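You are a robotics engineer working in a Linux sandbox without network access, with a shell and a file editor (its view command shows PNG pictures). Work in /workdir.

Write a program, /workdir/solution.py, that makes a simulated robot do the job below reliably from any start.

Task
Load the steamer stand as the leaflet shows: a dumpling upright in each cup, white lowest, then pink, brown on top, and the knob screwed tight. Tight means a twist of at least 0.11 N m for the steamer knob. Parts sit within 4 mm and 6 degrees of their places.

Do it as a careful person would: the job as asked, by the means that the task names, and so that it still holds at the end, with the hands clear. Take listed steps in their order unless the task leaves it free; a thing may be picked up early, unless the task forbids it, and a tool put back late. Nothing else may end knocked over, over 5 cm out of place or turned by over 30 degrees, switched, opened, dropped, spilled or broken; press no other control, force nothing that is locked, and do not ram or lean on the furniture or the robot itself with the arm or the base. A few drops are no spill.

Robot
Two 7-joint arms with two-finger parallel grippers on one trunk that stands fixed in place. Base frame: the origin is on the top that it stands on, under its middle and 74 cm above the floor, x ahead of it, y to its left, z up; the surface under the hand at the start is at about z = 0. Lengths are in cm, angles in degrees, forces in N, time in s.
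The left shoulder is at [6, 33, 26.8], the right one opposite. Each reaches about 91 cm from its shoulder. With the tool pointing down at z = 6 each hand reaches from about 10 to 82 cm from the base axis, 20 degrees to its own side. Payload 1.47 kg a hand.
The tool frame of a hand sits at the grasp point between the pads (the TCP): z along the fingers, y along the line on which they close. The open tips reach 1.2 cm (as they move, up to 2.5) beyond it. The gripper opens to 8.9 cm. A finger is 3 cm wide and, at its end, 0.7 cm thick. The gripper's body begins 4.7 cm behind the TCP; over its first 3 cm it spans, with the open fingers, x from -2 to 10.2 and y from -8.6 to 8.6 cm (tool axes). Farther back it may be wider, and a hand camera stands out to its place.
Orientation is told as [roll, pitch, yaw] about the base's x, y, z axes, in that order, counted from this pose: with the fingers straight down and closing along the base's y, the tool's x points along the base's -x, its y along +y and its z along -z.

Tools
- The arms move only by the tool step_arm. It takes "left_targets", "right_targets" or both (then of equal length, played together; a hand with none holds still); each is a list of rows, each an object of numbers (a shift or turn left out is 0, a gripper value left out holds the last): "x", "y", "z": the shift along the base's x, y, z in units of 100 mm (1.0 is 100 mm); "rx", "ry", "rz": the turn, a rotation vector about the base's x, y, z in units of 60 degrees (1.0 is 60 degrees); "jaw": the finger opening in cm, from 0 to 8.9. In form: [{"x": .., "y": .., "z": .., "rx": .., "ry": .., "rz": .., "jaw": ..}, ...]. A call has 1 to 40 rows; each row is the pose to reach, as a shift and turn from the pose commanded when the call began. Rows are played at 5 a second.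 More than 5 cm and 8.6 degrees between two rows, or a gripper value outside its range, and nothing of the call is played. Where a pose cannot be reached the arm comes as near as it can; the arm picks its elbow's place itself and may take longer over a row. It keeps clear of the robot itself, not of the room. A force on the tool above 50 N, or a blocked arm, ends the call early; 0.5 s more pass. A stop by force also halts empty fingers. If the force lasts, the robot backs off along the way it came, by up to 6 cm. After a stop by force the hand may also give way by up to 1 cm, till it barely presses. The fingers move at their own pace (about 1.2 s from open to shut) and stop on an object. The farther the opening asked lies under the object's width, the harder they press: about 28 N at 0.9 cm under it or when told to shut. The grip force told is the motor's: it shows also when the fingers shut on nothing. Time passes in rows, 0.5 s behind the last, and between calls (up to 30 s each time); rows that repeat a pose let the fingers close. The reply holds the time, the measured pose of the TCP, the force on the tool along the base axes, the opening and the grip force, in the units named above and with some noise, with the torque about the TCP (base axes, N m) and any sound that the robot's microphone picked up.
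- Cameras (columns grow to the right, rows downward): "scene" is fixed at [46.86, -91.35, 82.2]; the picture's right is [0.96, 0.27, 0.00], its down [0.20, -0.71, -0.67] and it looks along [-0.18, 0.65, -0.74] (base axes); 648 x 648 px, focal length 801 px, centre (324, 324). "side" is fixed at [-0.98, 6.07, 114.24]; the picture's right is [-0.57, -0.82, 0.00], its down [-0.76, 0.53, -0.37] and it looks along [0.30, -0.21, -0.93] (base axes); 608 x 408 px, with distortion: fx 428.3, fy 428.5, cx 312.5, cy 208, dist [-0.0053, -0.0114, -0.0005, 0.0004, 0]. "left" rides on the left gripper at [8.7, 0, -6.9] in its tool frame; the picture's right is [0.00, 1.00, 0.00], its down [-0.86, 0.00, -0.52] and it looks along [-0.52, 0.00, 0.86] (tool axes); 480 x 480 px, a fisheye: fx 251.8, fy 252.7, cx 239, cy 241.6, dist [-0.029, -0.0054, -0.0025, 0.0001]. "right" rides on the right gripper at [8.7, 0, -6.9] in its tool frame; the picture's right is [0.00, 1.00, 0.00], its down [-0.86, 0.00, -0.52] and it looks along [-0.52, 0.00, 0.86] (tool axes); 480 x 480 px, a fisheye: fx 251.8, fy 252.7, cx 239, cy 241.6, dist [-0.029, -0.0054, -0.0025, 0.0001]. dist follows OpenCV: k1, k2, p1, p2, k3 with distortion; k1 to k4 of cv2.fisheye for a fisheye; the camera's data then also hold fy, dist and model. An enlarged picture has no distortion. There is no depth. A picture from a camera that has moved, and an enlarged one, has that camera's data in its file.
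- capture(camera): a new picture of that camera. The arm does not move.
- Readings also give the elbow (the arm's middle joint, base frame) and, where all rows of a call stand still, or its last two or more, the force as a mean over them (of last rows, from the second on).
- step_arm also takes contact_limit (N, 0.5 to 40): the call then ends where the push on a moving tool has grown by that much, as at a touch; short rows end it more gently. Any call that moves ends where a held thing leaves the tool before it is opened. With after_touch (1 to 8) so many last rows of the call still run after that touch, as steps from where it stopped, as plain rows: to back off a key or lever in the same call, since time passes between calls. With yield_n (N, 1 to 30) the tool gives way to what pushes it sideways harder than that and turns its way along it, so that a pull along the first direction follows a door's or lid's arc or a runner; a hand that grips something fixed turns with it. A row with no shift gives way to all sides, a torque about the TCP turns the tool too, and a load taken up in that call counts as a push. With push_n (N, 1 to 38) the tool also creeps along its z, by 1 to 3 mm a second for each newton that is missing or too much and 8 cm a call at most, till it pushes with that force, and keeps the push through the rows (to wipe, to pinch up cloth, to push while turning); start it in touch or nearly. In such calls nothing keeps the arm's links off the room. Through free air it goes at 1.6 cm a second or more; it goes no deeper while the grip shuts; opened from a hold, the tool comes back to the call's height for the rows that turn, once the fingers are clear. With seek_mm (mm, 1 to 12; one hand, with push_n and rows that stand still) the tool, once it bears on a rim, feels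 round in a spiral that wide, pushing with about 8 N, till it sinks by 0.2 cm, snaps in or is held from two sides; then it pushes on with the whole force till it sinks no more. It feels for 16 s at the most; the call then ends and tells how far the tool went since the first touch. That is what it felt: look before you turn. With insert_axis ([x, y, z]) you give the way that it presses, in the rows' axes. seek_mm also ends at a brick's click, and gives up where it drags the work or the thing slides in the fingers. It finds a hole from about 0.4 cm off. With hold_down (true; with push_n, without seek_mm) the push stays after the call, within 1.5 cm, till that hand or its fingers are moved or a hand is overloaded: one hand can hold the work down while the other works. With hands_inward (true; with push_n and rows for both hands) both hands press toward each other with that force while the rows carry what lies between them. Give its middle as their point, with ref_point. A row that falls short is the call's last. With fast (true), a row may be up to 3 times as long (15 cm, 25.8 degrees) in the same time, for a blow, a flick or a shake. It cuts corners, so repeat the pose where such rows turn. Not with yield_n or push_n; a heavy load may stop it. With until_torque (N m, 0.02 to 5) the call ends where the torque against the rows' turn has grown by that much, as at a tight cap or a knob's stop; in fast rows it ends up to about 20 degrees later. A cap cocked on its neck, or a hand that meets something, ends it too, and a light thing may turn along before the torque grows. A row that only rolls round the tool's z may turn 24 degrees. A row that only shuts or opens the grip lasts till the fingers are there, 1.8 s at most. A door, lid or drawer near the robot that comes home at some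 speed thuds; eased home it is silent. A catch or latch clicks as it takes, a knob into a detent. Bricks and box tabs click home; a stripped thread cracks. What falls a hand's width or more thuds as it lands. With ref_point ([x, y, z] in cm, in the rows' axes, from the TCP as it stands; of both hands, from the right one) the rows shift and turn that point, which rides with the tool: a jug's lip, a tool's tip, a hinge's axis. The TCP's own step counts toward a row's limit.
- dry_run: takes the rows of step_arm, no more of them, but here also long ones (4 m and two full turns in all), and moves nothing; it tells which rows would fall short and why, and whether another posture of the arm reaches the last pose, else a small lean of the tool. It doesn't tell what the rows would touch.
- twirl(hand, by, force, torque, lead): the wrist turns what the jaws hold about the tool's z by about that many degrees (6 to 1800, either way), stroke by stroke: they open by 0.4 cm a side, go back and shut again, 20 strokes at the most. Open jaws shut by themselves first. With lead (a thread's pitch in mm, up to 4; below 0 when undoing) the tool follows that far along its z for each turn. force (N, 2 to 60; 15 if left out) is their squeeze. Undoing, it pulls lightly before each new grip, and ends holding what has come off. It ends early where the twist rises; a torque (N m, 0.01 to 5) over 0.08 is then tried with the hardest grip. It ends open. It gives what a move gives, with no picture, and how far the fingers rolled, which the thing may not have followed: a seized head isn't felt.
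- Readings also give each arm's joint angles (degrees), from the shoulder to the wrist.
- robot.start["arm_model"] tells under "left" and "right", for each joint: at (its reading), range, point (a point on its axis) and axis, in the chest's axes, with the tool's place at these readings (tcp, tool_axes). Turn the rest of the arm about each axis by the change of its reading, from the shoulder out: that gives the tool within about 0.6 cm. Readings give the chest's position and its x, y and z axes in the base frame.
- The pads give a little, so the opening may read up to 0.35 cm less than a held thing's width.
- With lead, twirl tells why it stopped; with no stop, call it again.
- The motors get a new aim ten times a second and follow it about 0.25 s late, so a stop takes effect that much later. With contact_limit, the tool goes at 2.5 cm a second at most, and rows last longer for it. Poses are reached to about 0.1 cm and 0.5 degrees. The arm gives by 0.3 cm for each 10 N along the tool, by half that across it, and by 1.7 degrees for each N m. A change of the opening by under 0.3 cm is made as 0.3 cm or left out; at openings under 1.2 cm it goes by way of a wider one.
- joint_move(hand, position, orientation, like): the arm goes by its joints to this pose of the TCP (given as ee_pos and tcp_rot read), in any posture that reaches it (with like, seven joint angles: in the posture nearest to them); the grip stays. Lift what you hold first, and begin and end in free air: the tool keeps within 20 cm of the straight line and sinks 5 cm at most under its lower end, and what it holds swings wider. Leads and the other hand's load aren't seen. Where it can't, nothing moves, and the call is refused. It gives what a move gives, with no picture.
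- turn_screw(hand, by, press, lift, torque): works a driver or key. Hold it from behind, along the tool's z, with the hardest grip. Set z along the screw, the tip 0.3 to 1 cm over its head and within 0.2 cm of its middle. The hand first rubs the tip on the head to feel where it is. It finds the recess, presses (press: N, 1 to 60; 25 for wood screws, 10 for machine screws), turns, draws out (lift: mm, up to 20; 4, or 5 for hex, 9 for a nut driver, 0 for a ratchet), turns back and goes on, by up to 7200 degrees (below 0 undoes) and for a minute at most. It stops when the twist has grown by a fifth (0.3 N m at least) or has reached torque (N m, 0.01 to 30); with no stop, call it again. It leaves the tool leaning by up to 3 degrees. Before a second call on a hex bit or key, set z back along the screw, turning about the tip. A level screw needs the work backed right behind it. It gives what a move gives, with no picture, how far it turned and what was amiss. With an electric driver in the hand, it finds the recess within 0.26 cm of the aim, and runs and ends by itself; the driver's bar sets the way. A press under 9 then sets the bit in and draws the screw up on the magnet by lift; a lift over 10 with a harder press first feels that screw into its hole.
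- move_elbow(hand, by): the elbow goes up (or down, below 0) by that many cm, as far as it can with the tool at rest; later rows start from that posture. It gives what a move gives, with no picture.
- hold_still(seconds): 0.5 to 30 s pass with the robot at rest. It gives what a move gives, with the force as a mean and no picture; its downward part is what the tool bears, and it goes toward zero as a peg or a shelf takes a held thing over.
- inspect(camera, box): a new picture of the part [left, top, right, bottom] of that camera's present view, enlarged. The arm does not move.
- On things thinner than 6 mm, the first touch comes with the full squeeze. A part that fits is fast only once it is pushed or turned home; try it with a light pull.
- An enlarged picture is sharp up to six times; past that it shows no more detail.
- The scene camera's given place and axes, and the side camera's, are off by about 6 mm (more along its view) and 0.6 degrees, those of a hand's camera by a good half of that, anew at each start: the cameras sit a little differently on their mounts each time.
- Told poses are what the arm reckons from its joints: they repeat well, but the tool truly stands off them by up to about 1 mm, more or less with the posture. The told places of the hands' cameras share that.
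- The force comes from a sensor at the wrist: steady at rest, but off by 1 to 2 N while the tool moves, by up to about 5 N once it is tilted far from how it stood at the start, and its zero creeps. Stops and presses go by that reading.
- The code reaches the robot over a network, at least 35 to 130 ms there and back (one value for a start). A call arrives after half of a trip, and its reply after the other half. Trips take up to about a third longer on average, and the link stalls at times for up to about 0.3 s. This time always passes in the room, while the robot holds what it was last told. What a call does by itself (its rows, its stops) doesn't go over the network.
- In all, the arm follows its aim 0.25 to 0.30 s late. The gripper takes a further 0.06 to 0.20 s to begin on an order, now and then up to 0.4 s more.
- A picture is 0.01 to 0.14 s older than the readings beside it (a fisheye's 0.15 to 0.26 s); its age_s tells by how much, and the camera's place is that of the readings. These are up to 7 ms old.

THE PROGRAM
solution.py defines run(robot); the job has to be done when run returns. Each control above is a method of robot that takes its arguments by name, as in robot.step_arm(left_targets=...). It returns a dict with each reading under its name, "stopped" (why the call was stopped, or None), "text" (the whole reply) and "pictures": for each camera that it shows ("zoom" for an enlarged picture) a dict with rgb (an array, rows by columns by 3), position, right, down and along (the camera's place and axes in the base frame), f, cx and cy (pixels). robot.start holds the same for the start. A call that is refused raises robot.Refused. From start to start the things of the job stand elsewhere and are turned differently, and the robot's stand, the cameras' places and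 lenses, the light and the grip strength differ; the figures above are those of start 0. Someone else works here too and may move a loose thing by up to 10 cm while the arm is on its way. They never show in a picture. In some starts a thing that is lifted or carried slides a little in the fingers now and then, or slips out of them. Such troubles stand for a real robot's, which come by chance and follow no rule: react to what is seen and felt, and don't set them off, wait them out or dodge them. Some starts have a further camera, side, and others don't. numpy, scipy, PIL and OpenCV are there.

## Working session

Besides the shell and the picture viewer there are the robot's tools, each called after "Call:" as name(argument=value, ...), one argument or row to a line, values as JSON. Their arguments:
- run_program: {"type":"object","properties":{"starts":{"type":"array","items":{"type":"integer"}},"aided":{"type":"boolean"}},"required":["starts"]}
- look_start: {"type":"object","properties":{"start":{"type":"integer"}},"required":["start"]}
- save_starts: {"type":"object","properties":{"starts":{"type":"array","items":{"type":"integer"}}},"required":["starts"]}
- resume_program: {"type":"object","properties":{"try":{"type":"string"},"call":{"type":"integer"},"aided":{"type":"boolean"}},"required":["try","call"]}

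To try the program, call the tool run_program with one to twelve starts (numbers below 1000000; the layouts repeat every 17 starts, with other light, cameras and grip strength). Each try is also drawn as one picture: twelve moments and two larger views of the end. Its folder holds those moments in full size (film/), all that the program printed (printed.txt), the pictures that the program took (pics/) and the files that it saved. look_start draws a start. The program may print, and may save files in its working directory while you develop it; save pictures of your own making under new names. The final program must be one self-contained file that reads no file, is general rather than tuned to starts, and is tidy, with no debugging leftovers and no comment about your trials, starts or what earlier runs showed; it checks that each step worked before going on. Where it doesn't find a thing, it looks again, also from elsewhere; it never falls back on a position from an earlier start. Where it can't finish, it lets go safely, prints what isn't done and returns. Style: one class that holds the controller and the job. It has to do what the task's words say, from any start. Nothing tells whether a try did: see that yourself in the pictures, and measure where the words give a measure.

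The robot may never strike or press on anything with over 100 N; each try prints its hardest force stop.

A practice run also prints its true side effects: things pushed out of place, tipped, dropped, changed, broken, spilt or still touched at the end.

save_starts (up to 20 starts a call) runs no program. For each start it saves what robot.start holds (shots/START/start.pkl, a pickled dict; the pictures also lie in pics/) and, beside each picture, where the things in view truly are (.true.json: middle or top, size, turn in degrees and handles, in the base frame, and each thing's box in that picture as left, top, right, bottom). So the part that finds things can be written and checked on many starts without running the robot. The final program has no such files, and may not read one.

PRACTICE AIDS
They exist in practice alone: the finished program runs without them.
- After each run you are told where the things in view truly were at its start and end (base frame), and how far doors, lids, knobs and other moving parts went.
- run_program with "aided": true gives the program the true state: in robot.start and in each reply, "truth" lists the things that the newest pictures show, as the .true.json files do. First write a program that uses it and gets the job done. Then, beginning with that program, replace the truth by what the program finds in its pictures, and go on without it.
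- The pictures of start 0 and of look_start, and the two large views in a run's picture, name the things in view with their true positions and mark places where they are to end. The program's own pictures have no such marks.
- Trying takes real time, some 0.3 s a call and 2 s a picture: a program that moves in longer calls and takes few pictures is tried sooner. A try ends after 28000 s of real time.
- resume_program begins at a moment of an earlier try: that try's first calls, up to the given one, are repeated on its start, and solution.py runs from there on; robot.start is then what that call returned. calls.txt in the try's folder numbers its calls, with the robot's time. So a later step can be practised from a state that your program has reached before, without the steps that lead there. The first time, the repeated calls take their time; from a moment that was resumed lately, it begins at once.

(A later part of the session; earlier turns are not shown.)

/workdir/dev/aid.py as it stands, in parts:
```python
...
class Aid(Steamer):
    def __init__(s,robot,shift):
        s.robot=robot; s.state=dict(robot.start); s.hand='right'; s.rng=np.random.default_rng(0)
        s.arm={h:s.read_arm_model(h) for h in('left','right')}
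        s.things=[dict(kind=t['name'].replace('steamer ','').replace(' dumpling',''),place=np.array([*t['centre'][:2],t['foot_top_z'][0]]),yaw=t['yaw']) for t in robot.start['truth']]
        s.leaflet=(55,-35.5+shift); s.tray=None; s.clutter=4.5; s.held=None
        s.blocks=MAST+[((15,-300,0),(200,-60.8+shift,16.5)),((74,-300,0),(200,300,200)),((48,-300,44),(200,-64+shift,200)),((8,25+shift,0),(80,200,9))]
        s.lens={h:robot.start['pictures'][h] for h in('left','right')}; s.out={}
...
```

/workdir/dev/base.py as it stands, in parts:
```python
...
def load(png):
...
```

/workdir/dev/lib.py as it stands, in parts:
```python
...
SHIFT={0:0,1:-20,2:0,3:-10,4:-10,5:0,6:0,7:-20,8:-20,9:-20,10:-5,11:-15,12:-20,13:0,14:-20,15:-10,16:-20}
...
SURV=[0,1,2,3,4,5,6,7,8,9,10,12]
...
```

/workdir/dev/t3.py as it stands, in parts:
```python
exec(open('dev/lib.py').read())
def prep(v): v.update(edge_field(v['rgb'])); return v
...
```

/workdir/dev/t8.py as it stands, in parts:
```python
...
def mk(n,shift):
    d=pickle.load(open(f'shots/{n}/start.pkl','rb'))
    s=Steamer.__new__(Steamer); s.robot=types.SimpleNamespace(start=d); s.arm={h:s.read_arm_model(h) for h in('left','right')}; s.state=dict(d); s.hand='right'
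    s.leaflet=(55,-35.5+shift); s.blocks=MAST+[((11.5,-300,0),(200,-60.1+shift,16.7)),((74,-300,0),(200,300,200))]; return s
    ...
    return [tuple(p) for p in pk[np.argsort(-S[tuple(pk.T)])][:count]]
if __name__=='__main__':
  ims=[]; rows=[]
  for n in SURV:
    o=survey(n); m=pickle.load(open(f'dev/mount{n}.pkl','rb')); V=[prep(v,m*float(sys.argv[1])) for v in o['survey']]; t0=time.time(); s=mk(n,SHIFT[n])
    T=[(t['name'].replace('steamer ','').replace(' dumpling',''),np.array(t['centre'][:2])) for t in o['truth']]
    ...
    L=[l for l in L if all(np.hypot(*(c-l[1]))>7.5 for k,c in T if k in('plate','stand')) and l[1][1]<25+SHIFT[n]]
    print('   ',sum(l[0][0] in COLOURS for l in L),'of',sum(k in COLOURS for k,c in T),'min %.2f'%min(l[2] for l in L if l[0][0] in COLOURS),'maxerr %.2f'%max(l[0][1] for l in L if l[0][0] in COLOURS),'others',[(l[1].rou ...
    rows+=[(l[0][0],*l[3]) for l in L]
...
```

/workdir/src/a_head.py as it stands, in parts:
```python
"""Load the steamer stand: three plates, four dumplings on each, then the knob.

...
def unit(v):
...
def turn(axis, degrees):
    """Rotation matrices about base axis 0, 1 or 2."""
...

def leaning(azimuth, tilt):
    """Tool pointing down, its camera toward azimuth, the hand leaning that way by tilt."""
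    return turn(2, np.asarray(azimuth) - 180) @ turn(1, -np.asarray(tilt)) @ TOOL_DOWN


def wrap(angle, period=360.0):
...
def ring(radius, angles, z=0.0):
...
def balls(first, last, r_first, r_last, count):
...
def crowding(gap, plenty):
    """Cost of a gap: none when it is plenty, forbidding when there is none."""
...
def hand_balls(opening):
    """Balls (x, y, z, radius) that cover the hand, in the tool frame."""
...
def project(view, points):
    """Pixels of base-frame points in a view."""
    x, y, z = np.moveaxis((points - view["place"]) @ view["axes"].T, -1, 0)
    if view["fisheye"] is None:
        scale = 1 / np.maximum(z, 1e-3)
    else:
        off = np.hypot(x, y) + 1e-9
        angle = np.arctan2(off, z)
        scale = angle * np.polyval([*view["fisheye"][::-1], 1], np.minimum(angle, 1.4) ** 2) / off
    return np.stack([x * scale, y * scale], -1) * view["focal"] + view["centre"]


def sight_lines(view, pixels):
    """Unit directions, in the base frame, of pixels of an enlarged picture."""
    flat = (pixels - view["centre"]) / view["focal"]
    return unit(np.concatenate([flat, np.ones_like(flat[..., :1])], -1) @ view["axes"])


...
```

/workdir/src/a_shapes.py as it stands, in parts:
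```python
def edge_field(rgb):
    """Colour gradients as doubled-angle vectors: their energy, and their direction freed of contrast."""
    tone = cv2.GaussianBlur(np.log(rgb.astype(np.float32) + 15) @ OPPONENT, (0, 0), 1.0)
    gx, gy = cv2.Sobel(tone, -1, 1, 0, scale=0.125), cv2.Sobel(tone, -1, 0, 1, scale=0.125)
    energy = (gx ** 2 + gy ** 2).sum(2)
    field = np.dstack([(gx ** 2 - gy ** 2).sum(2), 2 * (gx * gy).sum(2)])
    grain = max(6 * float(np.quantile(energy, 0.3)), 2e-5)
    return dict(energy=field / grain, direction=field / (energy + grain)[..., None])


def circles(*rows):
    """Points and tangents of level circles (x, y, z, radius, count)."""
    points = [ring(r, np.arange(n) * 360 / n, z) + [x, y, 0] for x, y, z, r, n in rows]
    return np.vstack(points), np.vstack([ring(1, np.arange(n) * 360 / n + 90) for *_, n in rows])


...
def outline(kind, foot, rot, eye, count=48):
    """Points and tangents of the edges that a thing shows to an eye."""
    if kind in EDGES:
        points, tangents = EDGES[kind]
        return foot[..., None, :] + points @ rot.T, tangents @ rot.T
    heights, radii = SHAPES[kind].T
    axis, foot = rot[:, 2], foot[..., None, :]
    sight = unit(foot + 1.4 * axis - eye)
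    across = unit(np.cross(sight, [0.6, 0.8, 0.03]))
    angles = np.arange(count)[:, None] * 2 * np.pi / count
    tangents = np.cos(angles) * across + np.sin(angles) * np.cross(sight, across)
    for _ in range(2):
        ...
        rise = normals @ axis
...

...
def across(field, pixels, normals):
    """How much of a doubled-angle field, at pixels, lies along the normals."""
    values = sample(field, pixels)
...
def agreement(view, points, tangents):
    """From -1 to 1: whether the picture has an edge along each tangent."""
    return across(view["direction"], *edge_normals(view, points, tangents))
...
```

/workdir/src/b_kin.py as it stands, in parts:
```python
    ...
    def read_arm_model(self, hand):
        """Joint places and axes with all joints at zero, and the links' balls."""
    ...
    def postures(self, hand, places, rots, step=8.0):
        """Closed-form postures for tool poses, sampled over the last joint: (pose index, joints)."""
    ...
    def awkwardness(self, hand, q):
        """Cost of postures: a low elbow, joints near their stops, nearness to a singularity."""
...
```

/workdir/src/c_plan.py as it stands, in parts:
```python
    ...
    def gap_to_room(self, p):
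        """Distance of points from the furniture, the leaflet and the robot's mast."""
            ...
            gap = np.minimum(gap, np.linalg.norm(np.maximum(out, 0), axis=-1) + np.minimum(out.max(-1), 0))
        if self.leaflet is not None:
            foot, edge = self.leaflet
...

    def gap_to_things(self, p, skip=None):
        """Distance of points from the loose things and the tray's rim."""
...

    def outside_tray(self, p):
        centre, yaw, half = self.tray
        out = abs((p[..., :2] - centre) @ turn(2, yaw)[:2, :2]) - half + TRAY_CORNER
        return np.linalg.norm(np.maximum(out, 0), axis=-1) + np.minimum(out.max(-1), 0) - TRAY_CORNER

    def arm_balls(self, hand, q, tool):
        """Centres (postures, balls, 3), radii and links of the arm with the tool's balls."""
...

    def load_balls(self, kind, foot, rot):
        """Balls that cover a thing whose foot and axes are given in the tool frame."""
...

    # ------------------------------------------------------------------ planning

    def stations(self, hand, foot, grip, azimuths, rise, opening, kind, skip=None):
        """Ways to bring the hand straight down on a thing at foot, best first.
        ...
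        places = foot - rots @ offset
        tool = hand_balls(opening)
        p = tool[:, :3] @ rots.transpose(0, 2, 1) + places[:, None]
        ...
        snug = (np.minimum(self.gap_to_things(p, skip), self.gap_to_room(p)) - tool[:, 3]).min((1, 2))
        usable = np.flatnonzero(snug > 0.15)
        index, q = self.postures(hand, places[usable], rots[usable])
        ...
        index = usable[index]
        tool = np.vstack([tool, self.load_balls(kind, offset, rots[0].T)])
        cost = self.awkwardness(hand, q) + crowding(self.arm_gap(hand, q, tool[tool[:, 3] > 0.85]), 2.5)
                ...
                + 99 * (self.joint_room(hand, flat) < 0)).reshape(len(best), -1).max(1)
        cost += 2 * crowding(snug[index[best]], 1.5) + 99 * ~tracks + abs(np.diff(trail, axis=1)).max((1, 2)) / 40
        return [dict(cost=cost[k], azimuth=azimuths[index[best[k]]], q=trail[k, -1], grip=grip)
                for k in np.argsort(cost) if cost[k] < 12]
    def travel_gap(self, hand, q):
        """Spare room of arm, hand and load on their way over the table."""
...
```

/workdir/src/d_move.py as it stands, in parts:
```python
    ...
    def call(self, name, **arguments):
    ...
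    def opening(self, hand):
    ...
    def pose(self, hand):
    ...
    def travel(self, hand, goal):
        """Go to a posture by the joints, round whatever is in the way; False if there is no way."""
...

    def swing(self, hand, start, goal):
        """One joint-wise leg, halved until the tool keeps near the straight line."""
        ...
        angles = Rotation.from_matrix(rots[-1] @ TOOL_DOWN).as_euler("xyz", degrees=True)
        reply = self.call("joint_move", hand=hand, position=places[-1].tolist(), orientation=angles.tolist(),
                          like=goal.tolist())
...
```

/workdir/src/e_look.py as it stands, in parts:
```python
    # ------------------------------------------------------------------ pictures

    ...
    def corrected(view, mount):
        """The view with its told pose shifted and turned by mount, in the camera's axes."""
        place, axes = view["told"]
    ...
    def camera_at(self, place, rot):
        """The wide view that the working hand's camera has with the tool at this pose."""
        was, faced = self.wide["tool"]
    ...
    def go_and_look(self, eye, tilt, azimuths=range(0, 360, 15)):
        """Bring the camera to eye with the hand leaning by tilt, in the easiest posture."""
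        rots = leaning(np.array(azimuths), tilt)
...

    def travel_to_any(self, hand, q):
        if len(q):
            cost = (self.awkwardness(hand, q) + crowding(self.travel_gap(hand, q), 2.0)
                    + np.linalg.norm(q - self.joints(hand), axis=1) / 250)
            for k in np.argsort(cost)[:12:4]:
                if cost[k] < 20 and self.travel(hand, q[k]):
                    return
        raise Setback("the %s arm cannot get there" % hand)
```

View /workdir/dev/m1.png

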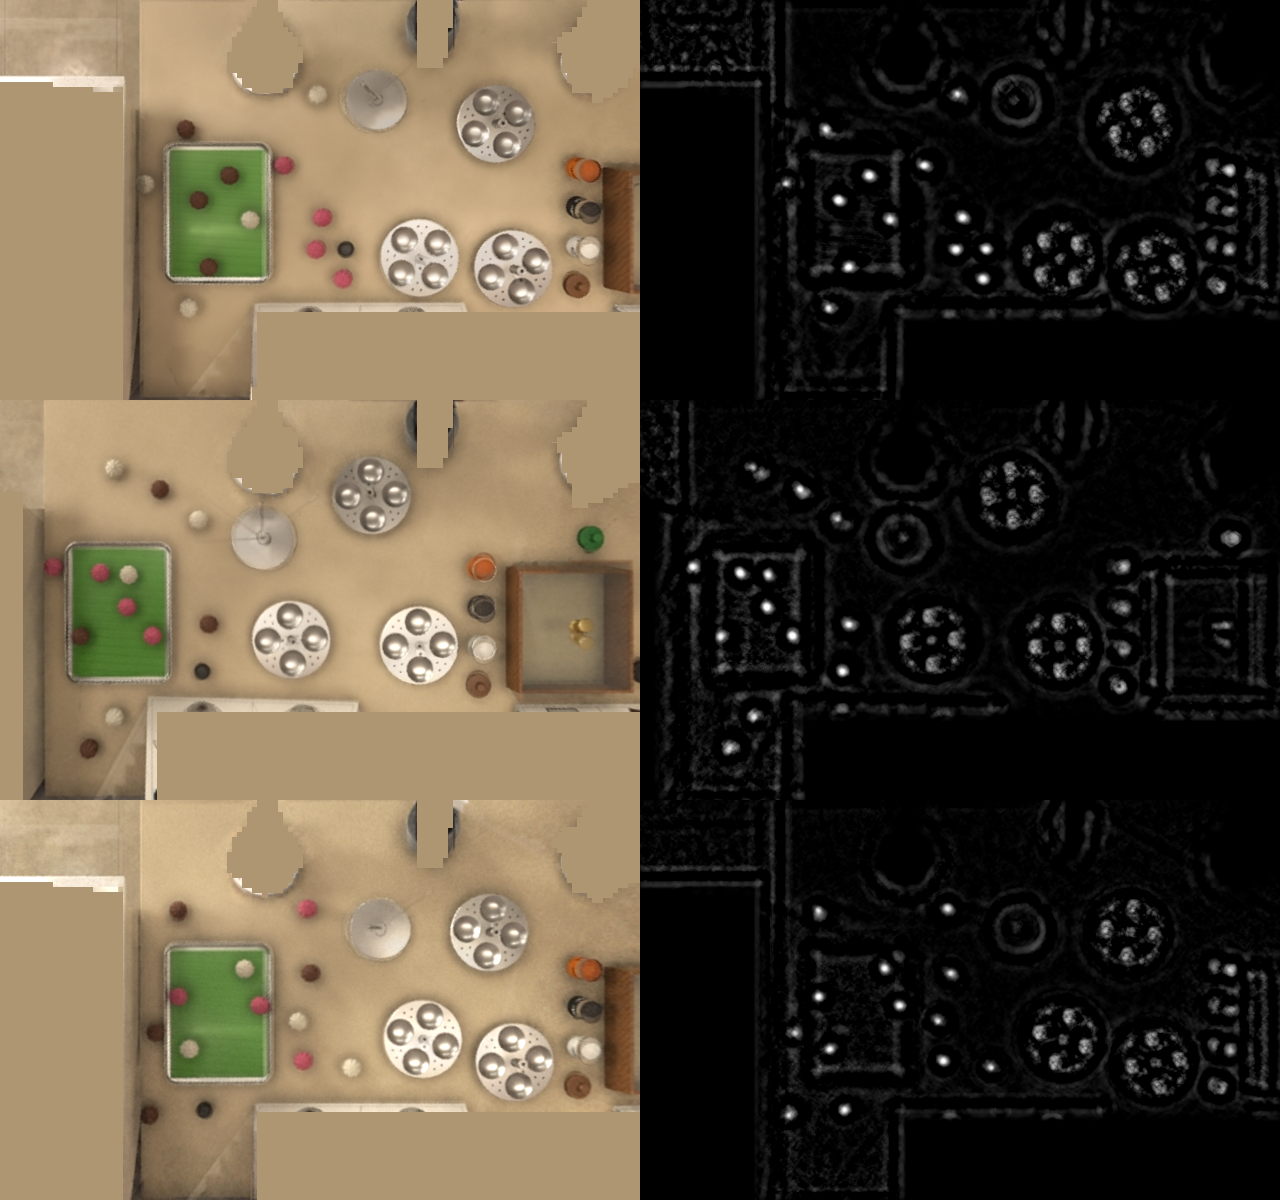

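```bash
cd /workdir && rm -rf src_old && cp -r src src_old && cd src && rm -f *.py && cat > 10_head.py <<'E'
"""Load the steamer stand: three plates, four dumplings on each, then the knob.

Lengths are in cm and angles in degrees, in the robot's base frame. The right arm does the work
and its hand camera does the looking; the left arm keeps out of the way.
"""
import heapq

import cv2
import numpy as np
from scipy.optimize import least_squares
from scipy.spatial.transform import Rotation

UP = np.array([0.0, 0.0, 1.0])
TOOL_DOWN = np.diag([-1.0, 1.0, -1.0])

# The parts. Heights count from a part's foot; profiles are rows of (height, radius).
FOOT_RADIUS, FOOT_TOP, COLLAR_TOP, ROD_RADIUS, ROD_TOP = 6.2, 0.35, 1.2, 0.3, 16.2
PLATE_RADIUS, DECK, HUB_RADIUS, HUB_TOP = 7.8, 1.4, 0.9, 4.6
CUP_CIRCLE, CUP_RADIUS, CUP_FLOOR = 4.7, 2.7, 0.2
DUMPLING = np.array([(0.0, 1.13), (0.33, 1.56), (0.85, 1.74), (1.55, 1.73), (2.3, 1.32), (2.93, 0.58), (3.5, 0.08)])
KNOB = np.array([(0.0, 0.9), (0.55, 0.9), (0.97, 1.5), (2.2, 1.5), (2.6, 1.2)])
COLOURS = ("white", "pink", "brown")
PROFILES = {"white": DUMPLING, "pink": DUMPLING, "brown": DUMPLING, "knob": KNOB}

# Colours are logarithmic (brightness, red - green, yellow - blue) and count from the table's.
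OPPONENT = np.array([[1, 1, 1], [4, -4, 0], [2, 2, -4]], np.float32).T / 3
TONES = {"white": (0.13, -0.06, -0.1), "pink": (-0.33, 0.72, -0.06), "brown": (-0.8, 0.28, 0.14),
         "knob": (-0.8, -0.06, -0.2)}
TONE_SPREAD = np.array([0.3, 0.07, 0.05])

# The surroundings.
TRAY_HALF, TRAY_CORNER, TRAY_RIM, TRAY_FLOOR = np.array([14.0, 10.5]), 2.0, (1.0, 1.4), 0.4
LEAFLET_WIDTH, LEAFLET_RISE = 43.0, np.array([15.0, 0.0, 26.0])
COUNTER_TOP, COUNTER_SLAB, COUNTER_GAP = 16.7, 3.1, 2.0
MAST = [((-12, -3.5, 0), (8.5, 3.5, 12)), ((-60, -3, 0), (2.5, 3, 130))]
MAP_PITCH = 0.2
PARKED = np.array([-20.0, -30, 0, 120, 0, 90, 0])

E
sed -n '/^# Arm links as rows/,/^def project/p' ../src_old/a_head.py | sed '$d' >> 10_head.py
cat > 20_vision.py <<'E'
def grid(xs, ys, pitch, z=0.0):
    x, y = np.meshgrid(np.arange(*xs, pitch), np.arange(*ys, pitch), indexing="ij")
    return np.dstack([x, y, z + 0 * x])


def circles(*rows):
    """Points and tangents of level circles (x, y, z, radius, count)."""
    points = [ring(r, np.arange(n) * 360 / n, z) + [x, y, 0] for x, y, z, r, n in rows]
    return np.vstack(points), np.vstack([ring(1, np.arange(n) * 360 / n + 90) for *_, n in rows])


def lines(*rows):
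    """Points and tangents of straight lines (start, run, count)."""
    points = [np.linspace(start, np.add(start, run), n) for start, run, n in rows]
    return np.vstack(points), np.vstack([np.tile(unit(run), (n, 1)) for _, run, n in rows])


MAP = grid((-6, 74), (-90, 42), MAP_PITCH)
CUPS = ring(CUP_CIRCLE, [0, 90, 180, 270], CUP_FLOOR)
HOLES = np.vstack([ring(r, np.arange(4) * 90 + a, DECK) for r, a in ((5.0, 45), (6.4, 37.5), (6.4, 52.5))])
EDGES = {
    "plate": circles((0, 0, DECK, PLATE_RADIUS - 0.07, 72), *[(x, y, DECK, CUP_RADIUS, 24) for x, y, _ in CUPS],
                     *[(*hole, 0.19, 6) for hole in HOLES], (0, 0, HUB_TOP, 0.87, 12), (0, 0, HUB_TOP, 0.34, 8)),
    "stand": circles((0, 0, FOOT_TOP, FOOT_RADIUS, 90)),
    "leaflet": lines(((0, 0, 0), (0, LEAFLET_WIDTH, 0), 24), ((0, 0, 0), LEAFLET_RISE, 16),
                     ((0, LEAFLET_WIDTH, 0), LEAFLET_RISE, 16)),
    "counter": lines(((0, 0, COUNTER_TOP), (50, 0, 0), 20), ((0, 0, COUNTER_TOP - COUNTER_SLAB), (50, 0, 0), 10),
                     ((0, COUNTER_GAP, 0), (50, 0, 0), 10), ((0, 0, COUNTER_TOP), (0, -25, 0), 16)),
}


def outline(kind, foot, rot, eye, count=48):
    """Points and tangents of the edges that a thing shows to an eye."""
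    if kind in EDGES:
        points, tangents = EDGES[kind]
        return foot + points @ rot.T, tangents @ rot.T
    heights, radii = PROFILES[kind].T
    axis = rot[:, 2]
    sight = unit(foot + 1.4 * axis - eye)
    sideways = unit(np.cross(sight, [0.6, 0.8, 0.03]))
    tangents = ring(1, np.arange(count) * 360 / count)[:, :2] @ [sideways, np.cross(sight, sideways)]
    for _ in range(2):
        normals = unit(np.cross(tangents, sight))
        rise = normals @ axis
        level = np.sqrt(np.maximum(1 - rise ** 2, 1e-6))
        k = (rise[:, None] * heights + level[:, None] * radii).argmax(1)
        points = foot + heights[k, None] * axis + (radii[k] / level)[:, None] * (normals - rise[:, None] * axis)
        sight = points - eye
    return points, tangents


def body_balls(kind, foot, rot):
    """Balls (x, y, z, radius) that roughly fill a thing."""
    if kind == "plate":
        local = np.vstack([np.c_[ring(r, np.arange(n) * 360 / n, 0.8), np.full(n, 0.95)]
                           for r, n in ((6.9, 26), (5.2, 20), (3.5, 13), (1.8, 7))] + [balls((0, 0, 2.3), (0, 0, 3.9), 0.95, 0.95, 3)])
    elif kind == "stand":
        local = balls((0, 0, 2), (0, 0, ROD_TOP), 0.4, 0.4, 20)
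    else:
        local = np.array([[0, 0, 1.4, 1.9]])
    return np.c_[local[:, :3] @ rot.T + foot, local[:, 3]]


def project(view, points):
    """Pixels of base-frame points in a view."""
    x, y, z = np.moveaxis((points - view["place"]) @ view["axes"].T, -1, 0)
    if view["fisheye"] is None:
        scale = 1 / np.maximum(z, 1e-3)
    else:
        off = np.hypot(x, y) + 1e-9
        angle = np.arctan2(off, z)
        scale = angle * np.polyval([*view["fisheye"][::-1], 1], np.minimum(angle, 1.4) ** 2) / off
    return np.stack([x * scale, y * scale], -1) * view["focal"] + view["centre"]


def in_picture(view, points):
    pixels, size = project(view, points), np.array(view["rgb"].shape[1::-1])
    inside = ((pixels > 3) & (pixels < size - 4)).all(-1) & ((points - view["place"]) @ view["axes"][2] > 1)
    if view["fisheye"] is None:
        return inside
    return inside & (np.linalg.norm(pixels - size / 2, axis=-1) < 0.53 * size[0])


def sample(image, pixels):
    """Image values at an array of pixels."""
    flat = pixels.reshape(-1, pixels.shape[-2], 2).astype(np.float32)
    values = cv2.remap(image, flat, None, cv2.INTER_LINEAR, borderMode=cv2.BORDER_REPLICATE)
    return values.reshape(pixels.shape[:-1] + image.shape[2:])


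def tones(rgb):
    return np.log(rgb.astype(np.float32) + 15) @ OPPONENT


def edge_field(tone):
    """Colour gradients as doubled-angle vectors: their energy, and their direction freed of contrast."""
    tone = cv2.GaussianBlur(tone, (0, 0), 1.0)
    gx, gy = cv2.Sobel(tone, -1, 1, 0, scale=0.125), cv2.Sobel(tone, -1, 0, 1, scale=0.125)
    energy = (gx ** 2 + gy ** 2).sum(2)
    field = np.dstack([(gx ** 2 - gy ** 2).sum(2), 2 * (gx * gy).sum(2)])
    grain = max(6 * float(np.quantile(energy, 0.3)), 2e-5)
    return dict(energy=field / grain, direction=field / (energy + grain)[..., None])


def edge_normals(view, points, tangents):
    pixels = project(view, points)
    along = unit(project(view, points + 0.02 * tangents) - pixels)
    return pixels, along[..., ::-1] * [1, -1]


def across(field, pixels, normals):
    """How much of a doubled-angle field, at pixels, lies along the normals."""
    values = sample(field, pixels)
    return values[..., 0] * (normals[..., 0] ** 2 - normals[..., 1] ** 2) + values[..., 1] * 2 * normals.prod(-1)


def agreement(view, points, tangents):
    """From -1 to 1: whether the picture has an edge along each tangent."""
    return across(view["direction"], *edge_normals(view, points, tangents))


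def nearest_edges(view, points, tangents, reach):
    """For each point, the picture's likeliest edge within reach: its pixel, normal per cm and weight."""
    pixels, normals = edge_normals(view, points, tangents)
    scale = np.linalg.norm(project(view, points + 0.02 * view["axes"][0]) - pixels, axis=1) / 0.02
    span = np.clip(reach * np.median(scale), 2.5, 40)
    steps = np.arange(-np.ceil(span * 2), np.ceil(span * 2) + 1) / 2
    probes = pixels[:, None] + steps[:, None] * normals[:, None]
    strength = np.sqrt(np.maximum(across(view["energy"], probes, normals[:, None]), 0))
    before, peak, after = strength[:, :-2], strength[:, 1:-1], strength[:, 2:]
    clean = np.maximum(across(view["direction"], probes, normals[:, None]), 0)[:, 1:-1]
    merit = (peak > before) * (peak >= after) * clean * peak / (peak + 4) * np.exp(-(steps[1:-1] / span) ** 2)
    best = np.arange(len(points)), merit.argmax(1)
    bend = np.maximum(2 * peak[best] - before[best] - after[best], 1e-6)
    offset = steps[1:-1][best[1]] + np.clip((after[best] - before[best]) / bend, -1, 1) / 4
    return pixels + offset[:, None] * normals, normals / scale[:, None], np.sqrt(merit[best])


def match(field, points, tangents):
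    """For each cell of a map's direction field, the mean agreement with a level outline centred there."""
    half = int(abs(points[:, :2]).max() / MAP_PITCH) + 2
    kernel = np.zeros((2 * half + 1, 2 * half + 1, 2), np.float32)
    cells = np.rint(points[:, :2] / MAP_PITCH).astype(int) + half
    x, y = tangents[:, :2].T
    np.add.at(kernel, tuple(cells.T), np.c_[x * x - y * y, -2 * x * y] / len(points))
    return sum(cv2.filter2D(field[..., k], -1, kernel[..., k], borderType=cv2.BORDER_CONSTANT) for k in (0, 1))


def peaks(score, apart, least):
    """Cells of a map that score highest within apart cm, best first."""
    size = 2 * int(apart / MAP_PITCH) + 1
    cells = np.argwhere((cv2.dilate(score, np.ones((size, size))) == score) & (score > least))
    return sorted(map(tuple, cells), key=lambda cell: -score[cell])


def likeness(tone):
    """The kind of small thing that a colour is nearest to, and how far off it is."""
    off = {kind: np.linalg.norm((tone - usual) / TONE_SPREAD) for kind, usual in TONES.items()}
    return min(off, key=off.get), min(off.values())


E
cat > 30_class.py <<'E'
class Setback(Exception):
    """A step did not work out; the job looks again and tries anew."""


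class Steamer:
    """Controller of both arms, and the job.

    A thing is a dict of its kind, the place of its foot and its axes (rot). Those on the stand
    have a tier, and the one in the fingers has its foot and axes in the tool frame (in_hand).
    """

    def __init__(self, robot):
        self.robot, self.state, self.hand = robot, dict(robot.start), "right"
        self.rng = np.random.default_rng(0)
        self.arm = {hand: self.read_arm_model(hand) for hand in ("left", "right")}
        self.mount = np.zeros(6)
        self.wide = self.as_view(robot.start["pictures"][self.hand])
        self.things, self.plates = [], []
        self.stand = self.held = self.tray = None
        # Until the room is mapped, the hand keeps high and away from the far wall.
        self.leaflet = np.array([54.0, -90.0, 0.0]), np.eye(3)
        self.blocks = MAST + [((73, -300, 0), (200, 300, 200)), ((48, -300, 44), (200, -63, 200))]
        self.clutter = 17.0

E
cp ../src_old/b_kin.py 40_kin.py; sed -i '1{/^$/d}' 40_kin.py; echo >> 40_kin.py
cp ../src_old/c_plan.py 50_plan.py; cp ../src_old/d_move.py 60_move.py
python - <<'E'
import re
p='50_plan.py'; s=open(p).read()
s=s.replace('SHAPES[','PROFILES[')
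a=s.index('        if self.leaflet is not None:'); b=s.index('    def gap_to_things')
s=s[:a]+'''        corner, axes = self.leaflet
        x, y, z = np.moveaxis((p - corner) @ axes, -1, 0)
        face = np.maximum((z * LEAFLET_RISE[0] - x * LEAFLET_RISE[2]) / np.linalg.norm(LEAFLET_RISE), z - LEAFLET_RISE[2])
        return np.minimum(gap, np.hypot(np.maximum(face, 0), np.maximum(-y, 0)) + np.minimum(np.maximum(face, -y), 0) - 0.5)

'''+s[b:]
a=s.index('    def outside_tray'); b=s.index('    def arm_balls')
s=s[:a]+'''    def outside_tray(self, p):
        centre, axes = self.tray
        out = abs((p - centre) @ axes)[..., :2] - TRAY_HALF + TRAY_CORNER
        return np.linalg.norm(np.maximum(out, 0), axis=-1) + np.minimum(out.max(-1), 0) - TRAY_CORNER

'''+s[b:]
a=s.index('    def load_balls'); b=s.index('    # ------------------------------------------------------------------ planning')
s=s[:a]+s[b:]
a=s.index('    def stations'); b=s.index('        tool = hand_balls(opening)')
s=s[:a]+'''    def stations(self, foot, offset, rots, rise, opening, kind, skip=None, slack=0.15):
        """Ways to bring the hand straight down until its point offset lies at foot, best first.

        Each way holds its cost, the tool's axes (one of rots) and the posture rise cm higher.
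        """
        hand, places = self.hand, foot - rots @ offset
'''+s[b:]
s=s.replace("usable = np.flatnonzero(snug > 0.15)","usable = np.flatnonzero(snug > slack)")
s=s.replace("self.load_balls(kind, offset, rots[0].T)","body_balls(kind, offset, rots[0].T)").replace("self.load_balls(","body_balls(")
s=s.replace("2 * crowding(snug[index[best]], 1.5)","2 * crowding(snug[index[best]] - slack, 1.4)")
s=s.replace("dict(cost=cost[k], azimuth=azimuths[index[best[k]]], q=trail[k, -1], grip=grip)","dict(cost=cost[k], rot=rots[index[best[k]]], q=trail[k, -1], offset=offset)")
open(p,'w').write(s.strip('\n')+'\n\n')
p='60_move.py'; s=open(p).read(); open(p,'w').write(s.strip('\n')+'\n\n')
E
cat > 70_look.py <<'E'
    # ------------------------------------------------------------------ pictures

    def as_view(self, picture):
        """A picture of the working hand's camera with its corrected pose and its edges."""
        told = np.array([picture["right"], picture["down"], picture["along"]])
        view = dict(told=(np.array(picture["position"]), Rotation.from_matrix(told).as_matrix()),
                    focal=np.array([picture["f"], picture.get("fy", picture["f"])]),
                    centre=np.array([picture["cx"], picture["cy"]]), fisheye=picture.get("dist"),
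                    rgb=picture["rgb"], tool=self.pose(self.hand), opening=self.opening(self.hand),
                    joints={hand: self.joints(hand) for hand in self.arm}, **edge_field(tones(picture["rgb"])))
        return self.corrected(view, self.mount)

    @staticmethod
    def corrected(view, mount):
        """The view with its told pose shifted and turned by mount, in the camera's axes."""
        place, axes = view["told"]
        return dict(view, place=place + mount[:3] @ axes, axes=spun(mount[3:]) @ axes)

    def camera_at(self, place, rot):
        """The wide view that the working hand's camera has with the tool at this pose."""
        was, faced = self.wide["tool"]
        told, axes = self.wide["told"]
        carry = rot @ faced.T
        return self.corrected(dict(self.wide, told=(place + carry @ (told - was), axes @ carry.T)), self.mount)

    def capture(self):
        return self.as_view(self.call("capture", camera=self.hand)["pictures"][self.hand])

    def enlarge(self, centre, radius):
        """A picture of a ball's worth of the scene, enlarged unless it is wide already."""
        view = self.camera_at(*self.pose(self.hand))
        sideways = np.linalg.svd([centre - view["place"]])[2][1:]
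        pixels = project(view, centre + ring(radius, np.arange(0, 360, 30))[:, :2] @ sideways)
        half = max(np.ptp(pixels, axis=0).max() / 2, 30)
        if half > 135:
            return self.capture()
        middle = np.clip((pixels.min(0) + pixels.max(0)) / 2, half, np.array(view["rgb"].shape[1::-1]) - half)
        box = [int(round(v)) for v in (*(middle - half), *(middle + half))]
        return self.as_view(self.call("inspect", camera=self.hand, box=box)["pictures"]["zoom"])

    def go_and_look(self, eye, tilt, azimuths=range(0, 360, 15)):
        """Bring the camera to eye with the hand leaning by tilt, in the easiest posture."""
        rots = leaning(np.array(azimuths), tilt)
        was, faced = self.wide["tool"]
        _, q = self.postures(self.hand, eye - rots @ (faced.T @ (self.wide["told"][0] - was)), rots)
        self.travel_to_any(self.hand, q)

    def unhidden(self, view, points, things):
        """Which points the view shows past the robot, the room and these things."""
        cover = [body_balls(thing["kind"], thing["place"], thing["rot"]) for thing in things]
        for hand, q in view["joints"].items():
            centres, radii, _ = self.arm_balls(hand, q, hand_balls(view["opening"] if hand == self.hand else 8.9))
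            cover.append(np.c_[centres[0], radii])
        cover = np.vstack(cover) - [*view["place"], 0]
        cover = cover[np.linalg.norm(cover[:, :3], axis=1) > cover[:, 3] + 1.5]
        away, sight = np.linalg.norm(cover[:, :3], axis=1), unit(points - view["place"])
        along, length = sight @ cover[:, :3].T, np.linalg.norm(points - view["place"], axis=-1, keepdims=True)
        hit = (along > 0) & (along < length) & (away ** 2 - along ** 2 < (cover[:, 3] + 0.02 * away) ** 2)
        way = points[..., None, :] - sight[..., None, :] * np.minimum(np.arange(0, 25, 4.0), length)[..., None]
        return ~hit.any(-1) & (self.gap_to_room(way).min(-1) > -0.5) & in_picture(view, points)

    # ------------------------------------------------------------------ measuring

    def fit(self, thing, views, freedom, reach, calibrate=False):
        """Fit a thing's outline to the edges in views: its foot, its axes and the mean agreement.

        The columns of freedom are the likely shifts and turns (6 rows), about its foot. With
        calibrate, the camera's place on its mount is fitted too.
        """
        others = [other for other in self.things if other is not thing and other["kind"] != "stand"
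                  and other.get("tier", 9) >= thing.get("tier", 0) + (other["kind"] == "plate")]
        loose = np.array([0.4, 0.4, 0.7, 0.4, 0.4, 0.4] if calibrate else [])
        x = np.zeros(len(loose) + freedom.shape[1])

        def unpack(x):
            change = freedom @ x[len(loose):]
            mount = self.mount + x[:6] * loose if calibrate else self.mount
            foot, rot = thing["place"] + change[:3], spun(change[3:]) @ thing["rot"]
            seen = [self.corrected(view, mount) for view in views]
            return mount, foot, rot, [(view, *outline(thing["kind"], foot, rot, view["place"])) for view in seen]

        def misfit(x):
            off = np.concatenate([((project(view, points) - pixels) * normals).sum(1) for (view, points, _), (pixels, normals, _)
                                  in zip(unpack(x)[3], edges)]) * 3 / reach
            return np.r_[weights * np.sign(off) * np.sqrt(np.log1p(off ** 2)), x * 0.7]

        while reach > 0.1:
            edges = [nearest_edges(*shown, reach) for shown in unpack(x)[3]]
            visible = np.concatenate([self.unhidden(view, points, others) for view, points, _ in unpack(x)[3]])
            weights = visible * np.concatenate([weight for *_, weight in edges])
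            x = least_squares(misfit, x, method="lm", diff_step=1e-4, max_nfev=150).x
            reach *= 0.7
        self.mount, foot, rot, shown = unpack(x)
        support = np.concatenate([np.max([agreement(view, points + nudge, tangents) for nudge in
                                          np.outer([-0.06, 0, 0.06], [1, 1, 1])[:, None] * unit(np.cross(tangents, points - view["place"]))], 0)
                                  for view, points, tangents in shown])
        return foot, rot, (support * visible).sum() / max(visible.sum(), 0.25 * len(visible))

    def slide(self, thing, view, reach, yaws=(0,)):
        """The thing shifted over the table, and turned, to where its outline suits the view best."""
        shifts = grid((-reach, reach + 0.01), (-reach, reach + 0.01), 0.1).reshape(-1, 1, 3)
        best = (-9, thing)
        for yaw in yaws:
            rot = turn(2, yaw) @ thing["rot"]
            points, tangents = outline(thing["kind"], thing["place"], rot, view["place"])
            keep = in_picture(view, points)
            if keep.any():
                score = agreement(view, points[keep] + shifts, tangents[keep]).mean(1)
                if score.max() > best[0]:
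                    best = score.max(), dict(thing, place=thing["place"] + shifts[score.argmax(), 0], rot=rot)
        return best[1]

    def measure(self, thing, view=None, reach=1.0, yaws=(0,)):
        """Look at a standing thing and bring its pose up to date; False if it is not there."""
        size = {"plate": PLATE_RADIUS, "stand": FOOT_RADIUS}.get(thing["kind"], 2.2)
        view = view or self.enlarge(thing["place"] + 1.4 * UP, size + reach)
        before = dict(thing)
        thing.update(self.slide(thing, view, reach, yaws))
        freedom = np.diag([0.5, 0.5, 0.02, 0, 0, 10])[:, [0, 1, 2, 5] if thing["kind"] == "plate" else [0, 1]]
        thing["place"], thing["rot"], support = self.fit(thing, [view], freedom, 0.3)
        self.note("measure", thing, view, support)
        if support < 0.45:
            thing.update(before)
        return support >= 0.45

    def measure_held(self, view=None):
        """Look at the thing in the fingers and bring its pose there up to date; False if it is gone."""
        thing, (tool, axes) = self.held, self.pose(self.hand)
        thing["place"], thing["rot"] = tool + axes @ thing["in_hand"][0], axes @ thing["in_hand"][1]
        plate = thing["kind"] == "plate"
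        view = view or self.enlarge(thing["place"] + 1.5 * UP, 9 if plate else 3)
        pinch = tool + axes[:, 2] * 1.5 - thing["place"]
        turns = [(axes[:, 1], 3 if plate else 2)] + [(axes[:, 0], 0.5), (thing["rot"][:, 2], 3)] * plate
        freedom = np.array([np.r_[axes[:, k] * size, 0, 0, 0] for k, size in enumerate((0.2, 0.1, 0.2))]
                           + [np.r_[np.cross(pinch, axis * np.radians(size)), axis * size] for axis, size in turns]).T
        foot, rot, support = self.fit(thing, [view], freedom, 0.6)
        self.note("held", dict(thing, place=foot, rot=rot), view, support)
        if support >= 0.4:
            thing.update(place=foot, rot=rot, in_hand=((foot - tool) @ axes, axes.T @ rot))
        return support >= 0.4

    def note(self, *what):
        pass

    def calibrate(self):
        """Find how the camera sits on its mount, from a plate seen from several sides."""
        base = self.arm[self.hand]["points"][0]
        plate = min(self.loose("plate"), key=lambda thing: abs(np.hypot(*(thing["place"] - base)[:2]) - 36)
                    + max(thing["place"][0] - 40, 0))
        views = []
        toward = heading(np.array([30, -25, 0]) - plate["place"])
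        for tilt, height, back, side in ((0, 23, 9, -120), (0, 23, 9, 0), (0, 23, 9, 120), (35, 14, 14, 0), (-20, 26, -3, 0)):
            for azimuth in toward + side + np.array([0, 30, -30, 60, -60]):
                try:
                    self.go_and_look(plate["place"] + ring(back, azimuth, height), tilt, [azimuth])
                except Setback:
                    continue
                self.settle()
                views.append(self.enlarge(plate["place"] + DECK * UP, PLATE_RADIUS + 1))
                break
        if len(views) < 3:
            raise Setback("the camera cannot be brought round a plate")
        self.mount = np.zeros(6)
        plate["place"], plate["rot"], support = self.fit(plate, views, np.diag([1, 1, 0.01, 0, 0, 10])[:, [0, 1, 2, 5]], 1.1, True)
        self.note("calibrate", plate, views, support)
        if support < 0.5:
            self.mount = np.zeros(6)
            raise Setback("the plate did not stay still while the camera was calibrated")

E
cat > 80_map.py <<'E'
    # ------------------------------------------------------------------ mapping the table

    def survey(self, scatter=0.0):
        """Wide pictures of the whole table from above."""
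        views = []
        for eye in ((20, -5), (42, -5), (36, -33), (38, -56), (16, -58)):
            try:
                self.go_and_look(np.r_[eye + self.rng.uniform(-scatter, scatter, 2), 46 - scatter], -20)
            except Setback:
                continue
            views.append(self.capture())
        if not views:
            raise Setback("the arm cannot get above the table")
        return views

    def map_room(self, views):
        """Find the leaflet and the counter, and with them the wall and the shelf."""
        def best(kind, places, yaws):
            places, found = places.reshape(-1, 1, 3), []
            for rot in turn(2, yaws):
                points, tangents = outline(kind, places, rot, None)
                score = sum((agreement(view, points, tangents) * in_picture(view, points)).mean(1) for view in views)
                found.append((score.max(), places[score.argmax(), 0], rot))
            score, place, rot = max(found, key=lambda row: row[0])
            if score < 0.9:
                raise Setback("the %s was not found" % kind)
            return place, rot

        x, y, _ = best("leaflet", grid((45, 66), (-75, -20), 0.4), [0])[0]
        leaflet = best("leaflet", grid((x - 2, x + 2), (y - 2, y + 2), 0.2), np.arange(-5, 5.1))
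        x, y, _ = best("counter", grid((5, 25), (-100, -45), 0.3), [0])[0]
        wall = leaflet[0][0] + LEAFLET_RISE[0] + 3.5
        self.leaflet = leaflet
        self.blocks = MAST + [((wall, -300, 0), (200, 300, 200)), ((x - 0.3, -300, 0), (200, y + 0.1, COUNTER_TOP + 0.2)),
                              ((wall - 26, -300, 44), (200, y - 3, 200))]

    def overhead(self, views, z):
        """The views laid over each other on the level z: edge directions, and colours against the table's."""
        field = tone = total = 0
        cells, coarse = MAP + z * UP, MAP[2::5, 2::5] + z * UP
        stack = [thing for thing in self.things if "tier" in thing and thing["place"][2] > z]
        for view in views:
            view = self.corrected(view, self.mount)
            weight = self.unhidden(view, coarse, stack) * np.clip(unit(view["place"] - coarse)[..., 2] - 0.55, 0, 1) ** 2
            weight = cv2.resize(weight.astype(np.float32), MAP.shape[1::-1])[..., None]
            seen = tones(sample(view["rgb"], project(view, cells)))
            if (weight > 0.02).any():
                field = field + edge_field(seen)["direction"] * weight
                tone = tone + (seen - np.median(seen[weight[..., 0] > 0.02], 0)) * weight
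                total = total + weight
        return field / (total + 0.005), tone / (total + 1e-6)

    def map_things(self, views):
        """Find the stand, the tray and everything that is not on the stand yet."""
        def turned(field, cell):
            window = cv2.getRectSubPix(field[..., 0], (91, 91), (float(cell[1]), float(cell[0]))), cv2.getRectSubPix(
                field[..., 1], (91, 91), (float(cell[1]), float(cell[0])))
            rots = turn(2, np.arange(0, 90, 3.0))
            cups = circles(*[(x, y, 0, CUP_RADIUS, 60) for x, y, _ in CUPS])
            return max(rots, key=lambda rot: match(np.dstack(window), cups[0] @ rot.T, cups[1] @ rot.T)[45, 45])

        rim = circles((0, 0, 0, PLATE_RADIUS - 0.05, 200))
        top = self.plates[-1] if self.plates else None
        field = self.overhead(views, top["place"][2] + DECK if top else FOOT_TOP)[0]
        cells = peaks(match(field, *(rim if top else circles((0, 0, 0, FOOT_RADIUS, 200)))), 3, 0.5)
        if top:
            cells = sorted((cell for cell in cells if apart(MAP[cell], top["place"]) < 12),
                           key=lambda cell: apart(MAP[cell], top["place"]))
        if not cells:
            raise Setback("the stand was not found")
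        if top:
            spin = wrap(heading(turned(field, cells[0])[:, 0]) - heading(top["rot"][:, 0]), 90)
            self.shift_stack(top["place"], MAP[cells[0]], spin if abs(spin) > 4 else 0)
        else:
            self.stand = dict(kind="stand", place=MAP[cells[0]], rot=np.eye(3), tier=-1)
            self.things = [self.stand]
        self.things = [thing for thing in self.things if "tier" in thing]

        field, tone = self.overhead(views, DECK)
        for cell in peaks(match(field, *rim), 5, 0.48):
            if len(self.plates) + len(self.loose("plate")) < 3 and apart(MAP[cell], self.stand["place"]) > 8:
                self.things.append(dict(kind="plate", place=MAP[cell], rot=turned(field, cell)))
        discs = [(thing["place"], PLATE_RADIUS if thing["kind"] == "plate" else FOOT_RADIUS)
                 for thing in self.things if thing["kind"] in EDGES]
        border = max(place[1] + radius for place, radius in discs)
        if self.clutter > HUB_TOP:
            # Whatever stands to the left of the steamer's parts belongs to someone else.
            self.blocks = self.blocks + [((8, border + 0.5, 0), (80, 200, 9))]
            self.clutter, self.border = HUB_TOP, border

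        self.tray = None
        leaf = cv2.morphologyEx((tone[..., 1] < -0.3).astype(np.uint8), cv2.MORPH_OPEN, np.ones((5, 5)))
        count, labels, stats, _ = cv2.connectedComponentsWithStats(leaf)
        if count > 1 and stats[1:, 4].max() * MAP_PITCH ** 2 > 200:
            centre, size, yaw = cv2.minAreaRect(MAP[labels == 1 + stats[1:, 4].argmax()][:, :2].astype(np.float32))
            self.tray = np.r_[centre, 0], turn(2, yaw + 90 * (size[1] > size[0]))

        score = np.maximum(*[match(field, *circles((0, 0, 0, radius, 48))) for radius in (1.5, 1.72)])
        tone = cv2.GaussianBlur(tone, (0, 0), 0.55 / MAP_PITCH)
        for cell in peaks(score, 2, 0.4):
            kind, off = likeness(tone[cell])
            if (off < 2.2 - 0.9 * (score[cell] < 0.55) and MAP[cell][1] < self.border
                    and all(apart(MAP[cell], place) > radius + 0.3 for place, radius in discs)
                    and sum(thing["kind"] == kind for thing in self.things) < (1 if kind == "knob" else 4)):
                self.things.append(dict(kind=kind, place=self.on_ground(MAP[cell]), rot=np.eye(3)))
        self.note("map", views)

    def on_ground(self, place):
        """The place at the height of what lies under it."""
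        return np.r_[place[:2], TRAY_FLOOR if self.tray and self.outside_tray(place) < -1 else 0]

    def loose(self, kind):
        return [thing for thing in self.things if thing["kind"] == kind and "tier" not in thing]

    def shift_stack(self, was, now, spin, but=None):
        """Move the stand and its load as its axis went from was to now and it turned by spin."""
        for thing in self.things:
            if "tier" in thing and thing is not but:
                thing["place"] = np.r_[now[:2], was[2]] + turn(2, spin) @ (thing["place"] - was)
                thing["rot"] = turn(2, spin) @ thing["rot"]

E
python - <<'E'
p='10_head.py'; s=open(p).read()
s=s.replace('''def leaning(''','''def spun(vector):
    """Rotation matrix of a rotation vector."""
    return Rotation.from_rotvec(vector, degrees=True).as_matrix()


def heading(v):
    return np.degrees(np.arctan2(v[1], v[0]))


def apart(a, b):
    """Distance of two points as seen from above."""
    return np.hypot(a[0] - b[0], a[1] - b[1])


def leaning(''')
open(p,'w').write(s)
p='60_move.py'; s=open(p).read()
s=s.replace('''    def swing(''','''    def travel_to_any(self, hand, q):
        """Go to the easiest of several postures."""
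        if len(q):
            cost = (self.awkwardness(hand, q) + crowding(self.travel_gap(hand, q), 2.0)
                    + np.linalg.norm(q - self.joints(hand), axis=1) / 250)
            for k in np.argsort(cost)[:12:4]:
                if cost[k] < 20 and self.travel(hand, q[k]):
                    return
        raise Setback("the %s arm cannot get there" % hand)

    def swing(''')
s+='''    def settle(self):
        self.call("hold_still", seconds=0.5)

'''
open(p,'w').write(s)
E
cd .. && cat > dev/t9.py <<'E'
exec(open('dev/lib.py').read())
def offline(n):
    d=pickle.load(open(f'shots/{n}/start.pkl','rb')); return Steamer(types.SimpleNamespace(start=d))
def prep(v,m): v.update(edge_field(tones(v['rgb']))); return Steamer.corrected(v,m)
if __name__=='__main__':
  for n in SURV:
    o=survey(n); s=offline(n); s.mount=pickle.load(open(f'dev/mount{n}.pkl','rb'))*float(sys.argv[1]); V=[prep(v,s.mount) for v in o['survey']]; t0=time.time()
    s.map_room(V); t1=time.time(); s.map_things(V)
    T=[(t['name'].replace('steamer ','').replace(' dumpling',''),np.array([*t['centre'][:2],t['foot_top_z'][0]]),t['yaw']) for t in o['truth']]
    err=[min([np.linalg.norm(t['place']-c) for t in s.things if t['kind']==k]+[99]) for k,c,y in T]
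    yaw=[wrap(heading(min(s.loose('plate'),key=lambda t:apart(t['place'],c))['rot'][:,0])-y,90) for k,c,y in T if k=='plate']
    print(n,len(s.things),'maxerr %.2f'%max(err),np.array(yaw),'leaflet',s.leaflet[0]-[0,SHIFT[n],0],'%.0f'%heading(s.leaflet[1][:,0]),'counter %.1f %.1f'%(s.blocks[3][0][0],s.blocks[3][1][1]-SHIFT[n]),'tray',s.tray[0]-[0,SHIFT[n],0],'%.0f'%heading(s.tray[1][:,0]),'border %.1f'%(s.border-SHIFT[n]),'%.1f+%.1fs'%(t1-t0,time.time()-t1))
    s.mount=np.zeros(6); pl=min(s.loose('plate'),key=lambda t:apart(t['place'],o['calib'][0][0]['place']))
    f,R,sup=s.fit(pl,[prep(v,s.mount) for _,v in o['calib']],np.diag([1,1,.01,0,0,10])[:,[0,1,2,5]],1.1,True); print('     mount',s.mount,f-o['calib'][0][0]['place'],'%.2f'%sup)
E
python dev/t9.py 0
```

```text
0 17 maxerr 0.36 [ 1.  1. -1.] leaflet [ 54.4 -34.8   0. ] -2 counter 11.3 -60.0 tray [ 36.4 -42.4   0. ] 180 border 24.2 1.8+1.1s
     mount [-0.07 -0.1   0.21  0.09  0.29 -0.29] [-0.04  0.02  0.01] 0.94
1 17 maxerr 0.32 [0. 1. 0.] leaflet [ 54.  -37.4   0. ] -1 counter 11.3 -59.8 tray [ 36.4 -42.4   0. ] 180 border 25.4 1.8+1.1s
     mount [-0.12  0.06 -0.27 -0.   -0.4   0.27] [-0.01 -0.01  0.01] 0.92
2 12 maxerr 33.15 [-1.  0. -1.] leaflet [ 55.  -35.2   0. ] 0 counter 11.3 -60.0 tray [ 37.02 -42.47   0.  ] 1 border 24.6 1.8+1.1s
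     mount [ 0.46  0.12 -1.11 -0.09  0.14 -0.17] [ 0.01 -0.01 -0.01] 0.88
3 17 maxerr 0.70 [0. 0. 1.] leaflet [ 55.2 -36.4   0. ] 0 counter 11.9 -59.9 tray [ 36.6 -42.2   0. ] 180 border 25.0 1.8+1.1s
     mount [ 0.33 -0.06 -0.51  0.07  0.09  0.13] [-0.01 -0.05  0.05] 0.89
4 17 maxerr 21.49 [-2. 35.  1.] leaflet [ 55.4 -37.6   0. ] -1 counter 11.0 -60.5 tray [ 36.3 -42.8   0. ] 180 border 22.2 1.7+1.1s
     mount [ 0.35  0.18 -0.16  0.01 -0.06  0.1 ] [-0.01  0.12 -0.05] 0.93
5 17 maxerr 0.60 [0. 1. 1.] leaflet [ 54.6 -35.2   0. ] 0 counter 11.3 -60.0 tray [ 36.2 -42.5   0. ] 0 border 23.0 1.7+1.1s
     mount [-0.21 -0.03  0.08 -0.16  0.31  0.34] [-0.02 -0.04 -0.06] 0.90
6 17 maxerr 0.32 [ 1.  2. -3.] leaflet [ 54.6 -36.4   0. ] -1 counter 11.3 -60.0 tray [ 36.7 -42.5   0. ] 180 border 24.6 1.7+1.0s
     mount [-0.21  0.03 -0.42 -0.05 -0.47 -0.23] [-0.04  0.    0.  ] 0.95
7 17 maxerr 0.72 [1. 0. 0.] leaflet [ 54.8 -34.8   0. ] -1 counter 11.9 -59.5 tray [ 36.6 -42.    0. ] 180 border 25.4 1.5+0.9s
     mount [ 0.19 -0.28 -0.5  -0.08  0.15 -0.07] [-0.    0.04  0.  ] 0.88
8 17 maxerr 23.74 [ 1. -1.  2.] leaflet [ 54.8 -34.8   0. ] 0 counter 11.6 -59.8 tray [ 36.3 -41.8   0. ] 180 border 24.2 1.5+0.9s
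     mount [-0.63 -0.47  0.29 -0.18 -0.11 -0.08] [ 0.05  0.   -0.02] 0.90
9 17 maxerr 0.42 [ 0.  1. -1.] leaflet [ 55.  -35.2   0. ] -1 counter 11.0 -60.7 tray [ 36.5 -42.6   0. ] 180 border 24.4 1.5+1.0s
     mount [-0.36 -0.24  0.46  0.41 -0.6   0.15] [ 0.02 -0.02  0.01] 0.92
10 14 maxerr 29.56 [ 1. -1. -1.] leaflet [ 55.2 -35.2   0. ] 1 counter 11.3 -59.8 tray [ 36.7 -42.7   0. ] 0 border 24.0 1.5+0.9s
     mount [ 0.04  0.18 -0.95  0.08 -0.36  0.03] [ 0.01 -0.05  0.03] 0.88
12 17 maxerr 0.57 [-1.  1. -1.] leaflet [ 54.8 -36.    0. ] 0 counter 11.3 -59.8 tray [ 36.1 -42.4   0. ] 180 border 24.2 1.5+1.0s
     mount [-0.12  0.   -0.58  0.37  0.25  0.1 ] [-0.01 -0.02  0.01] 0.93
```

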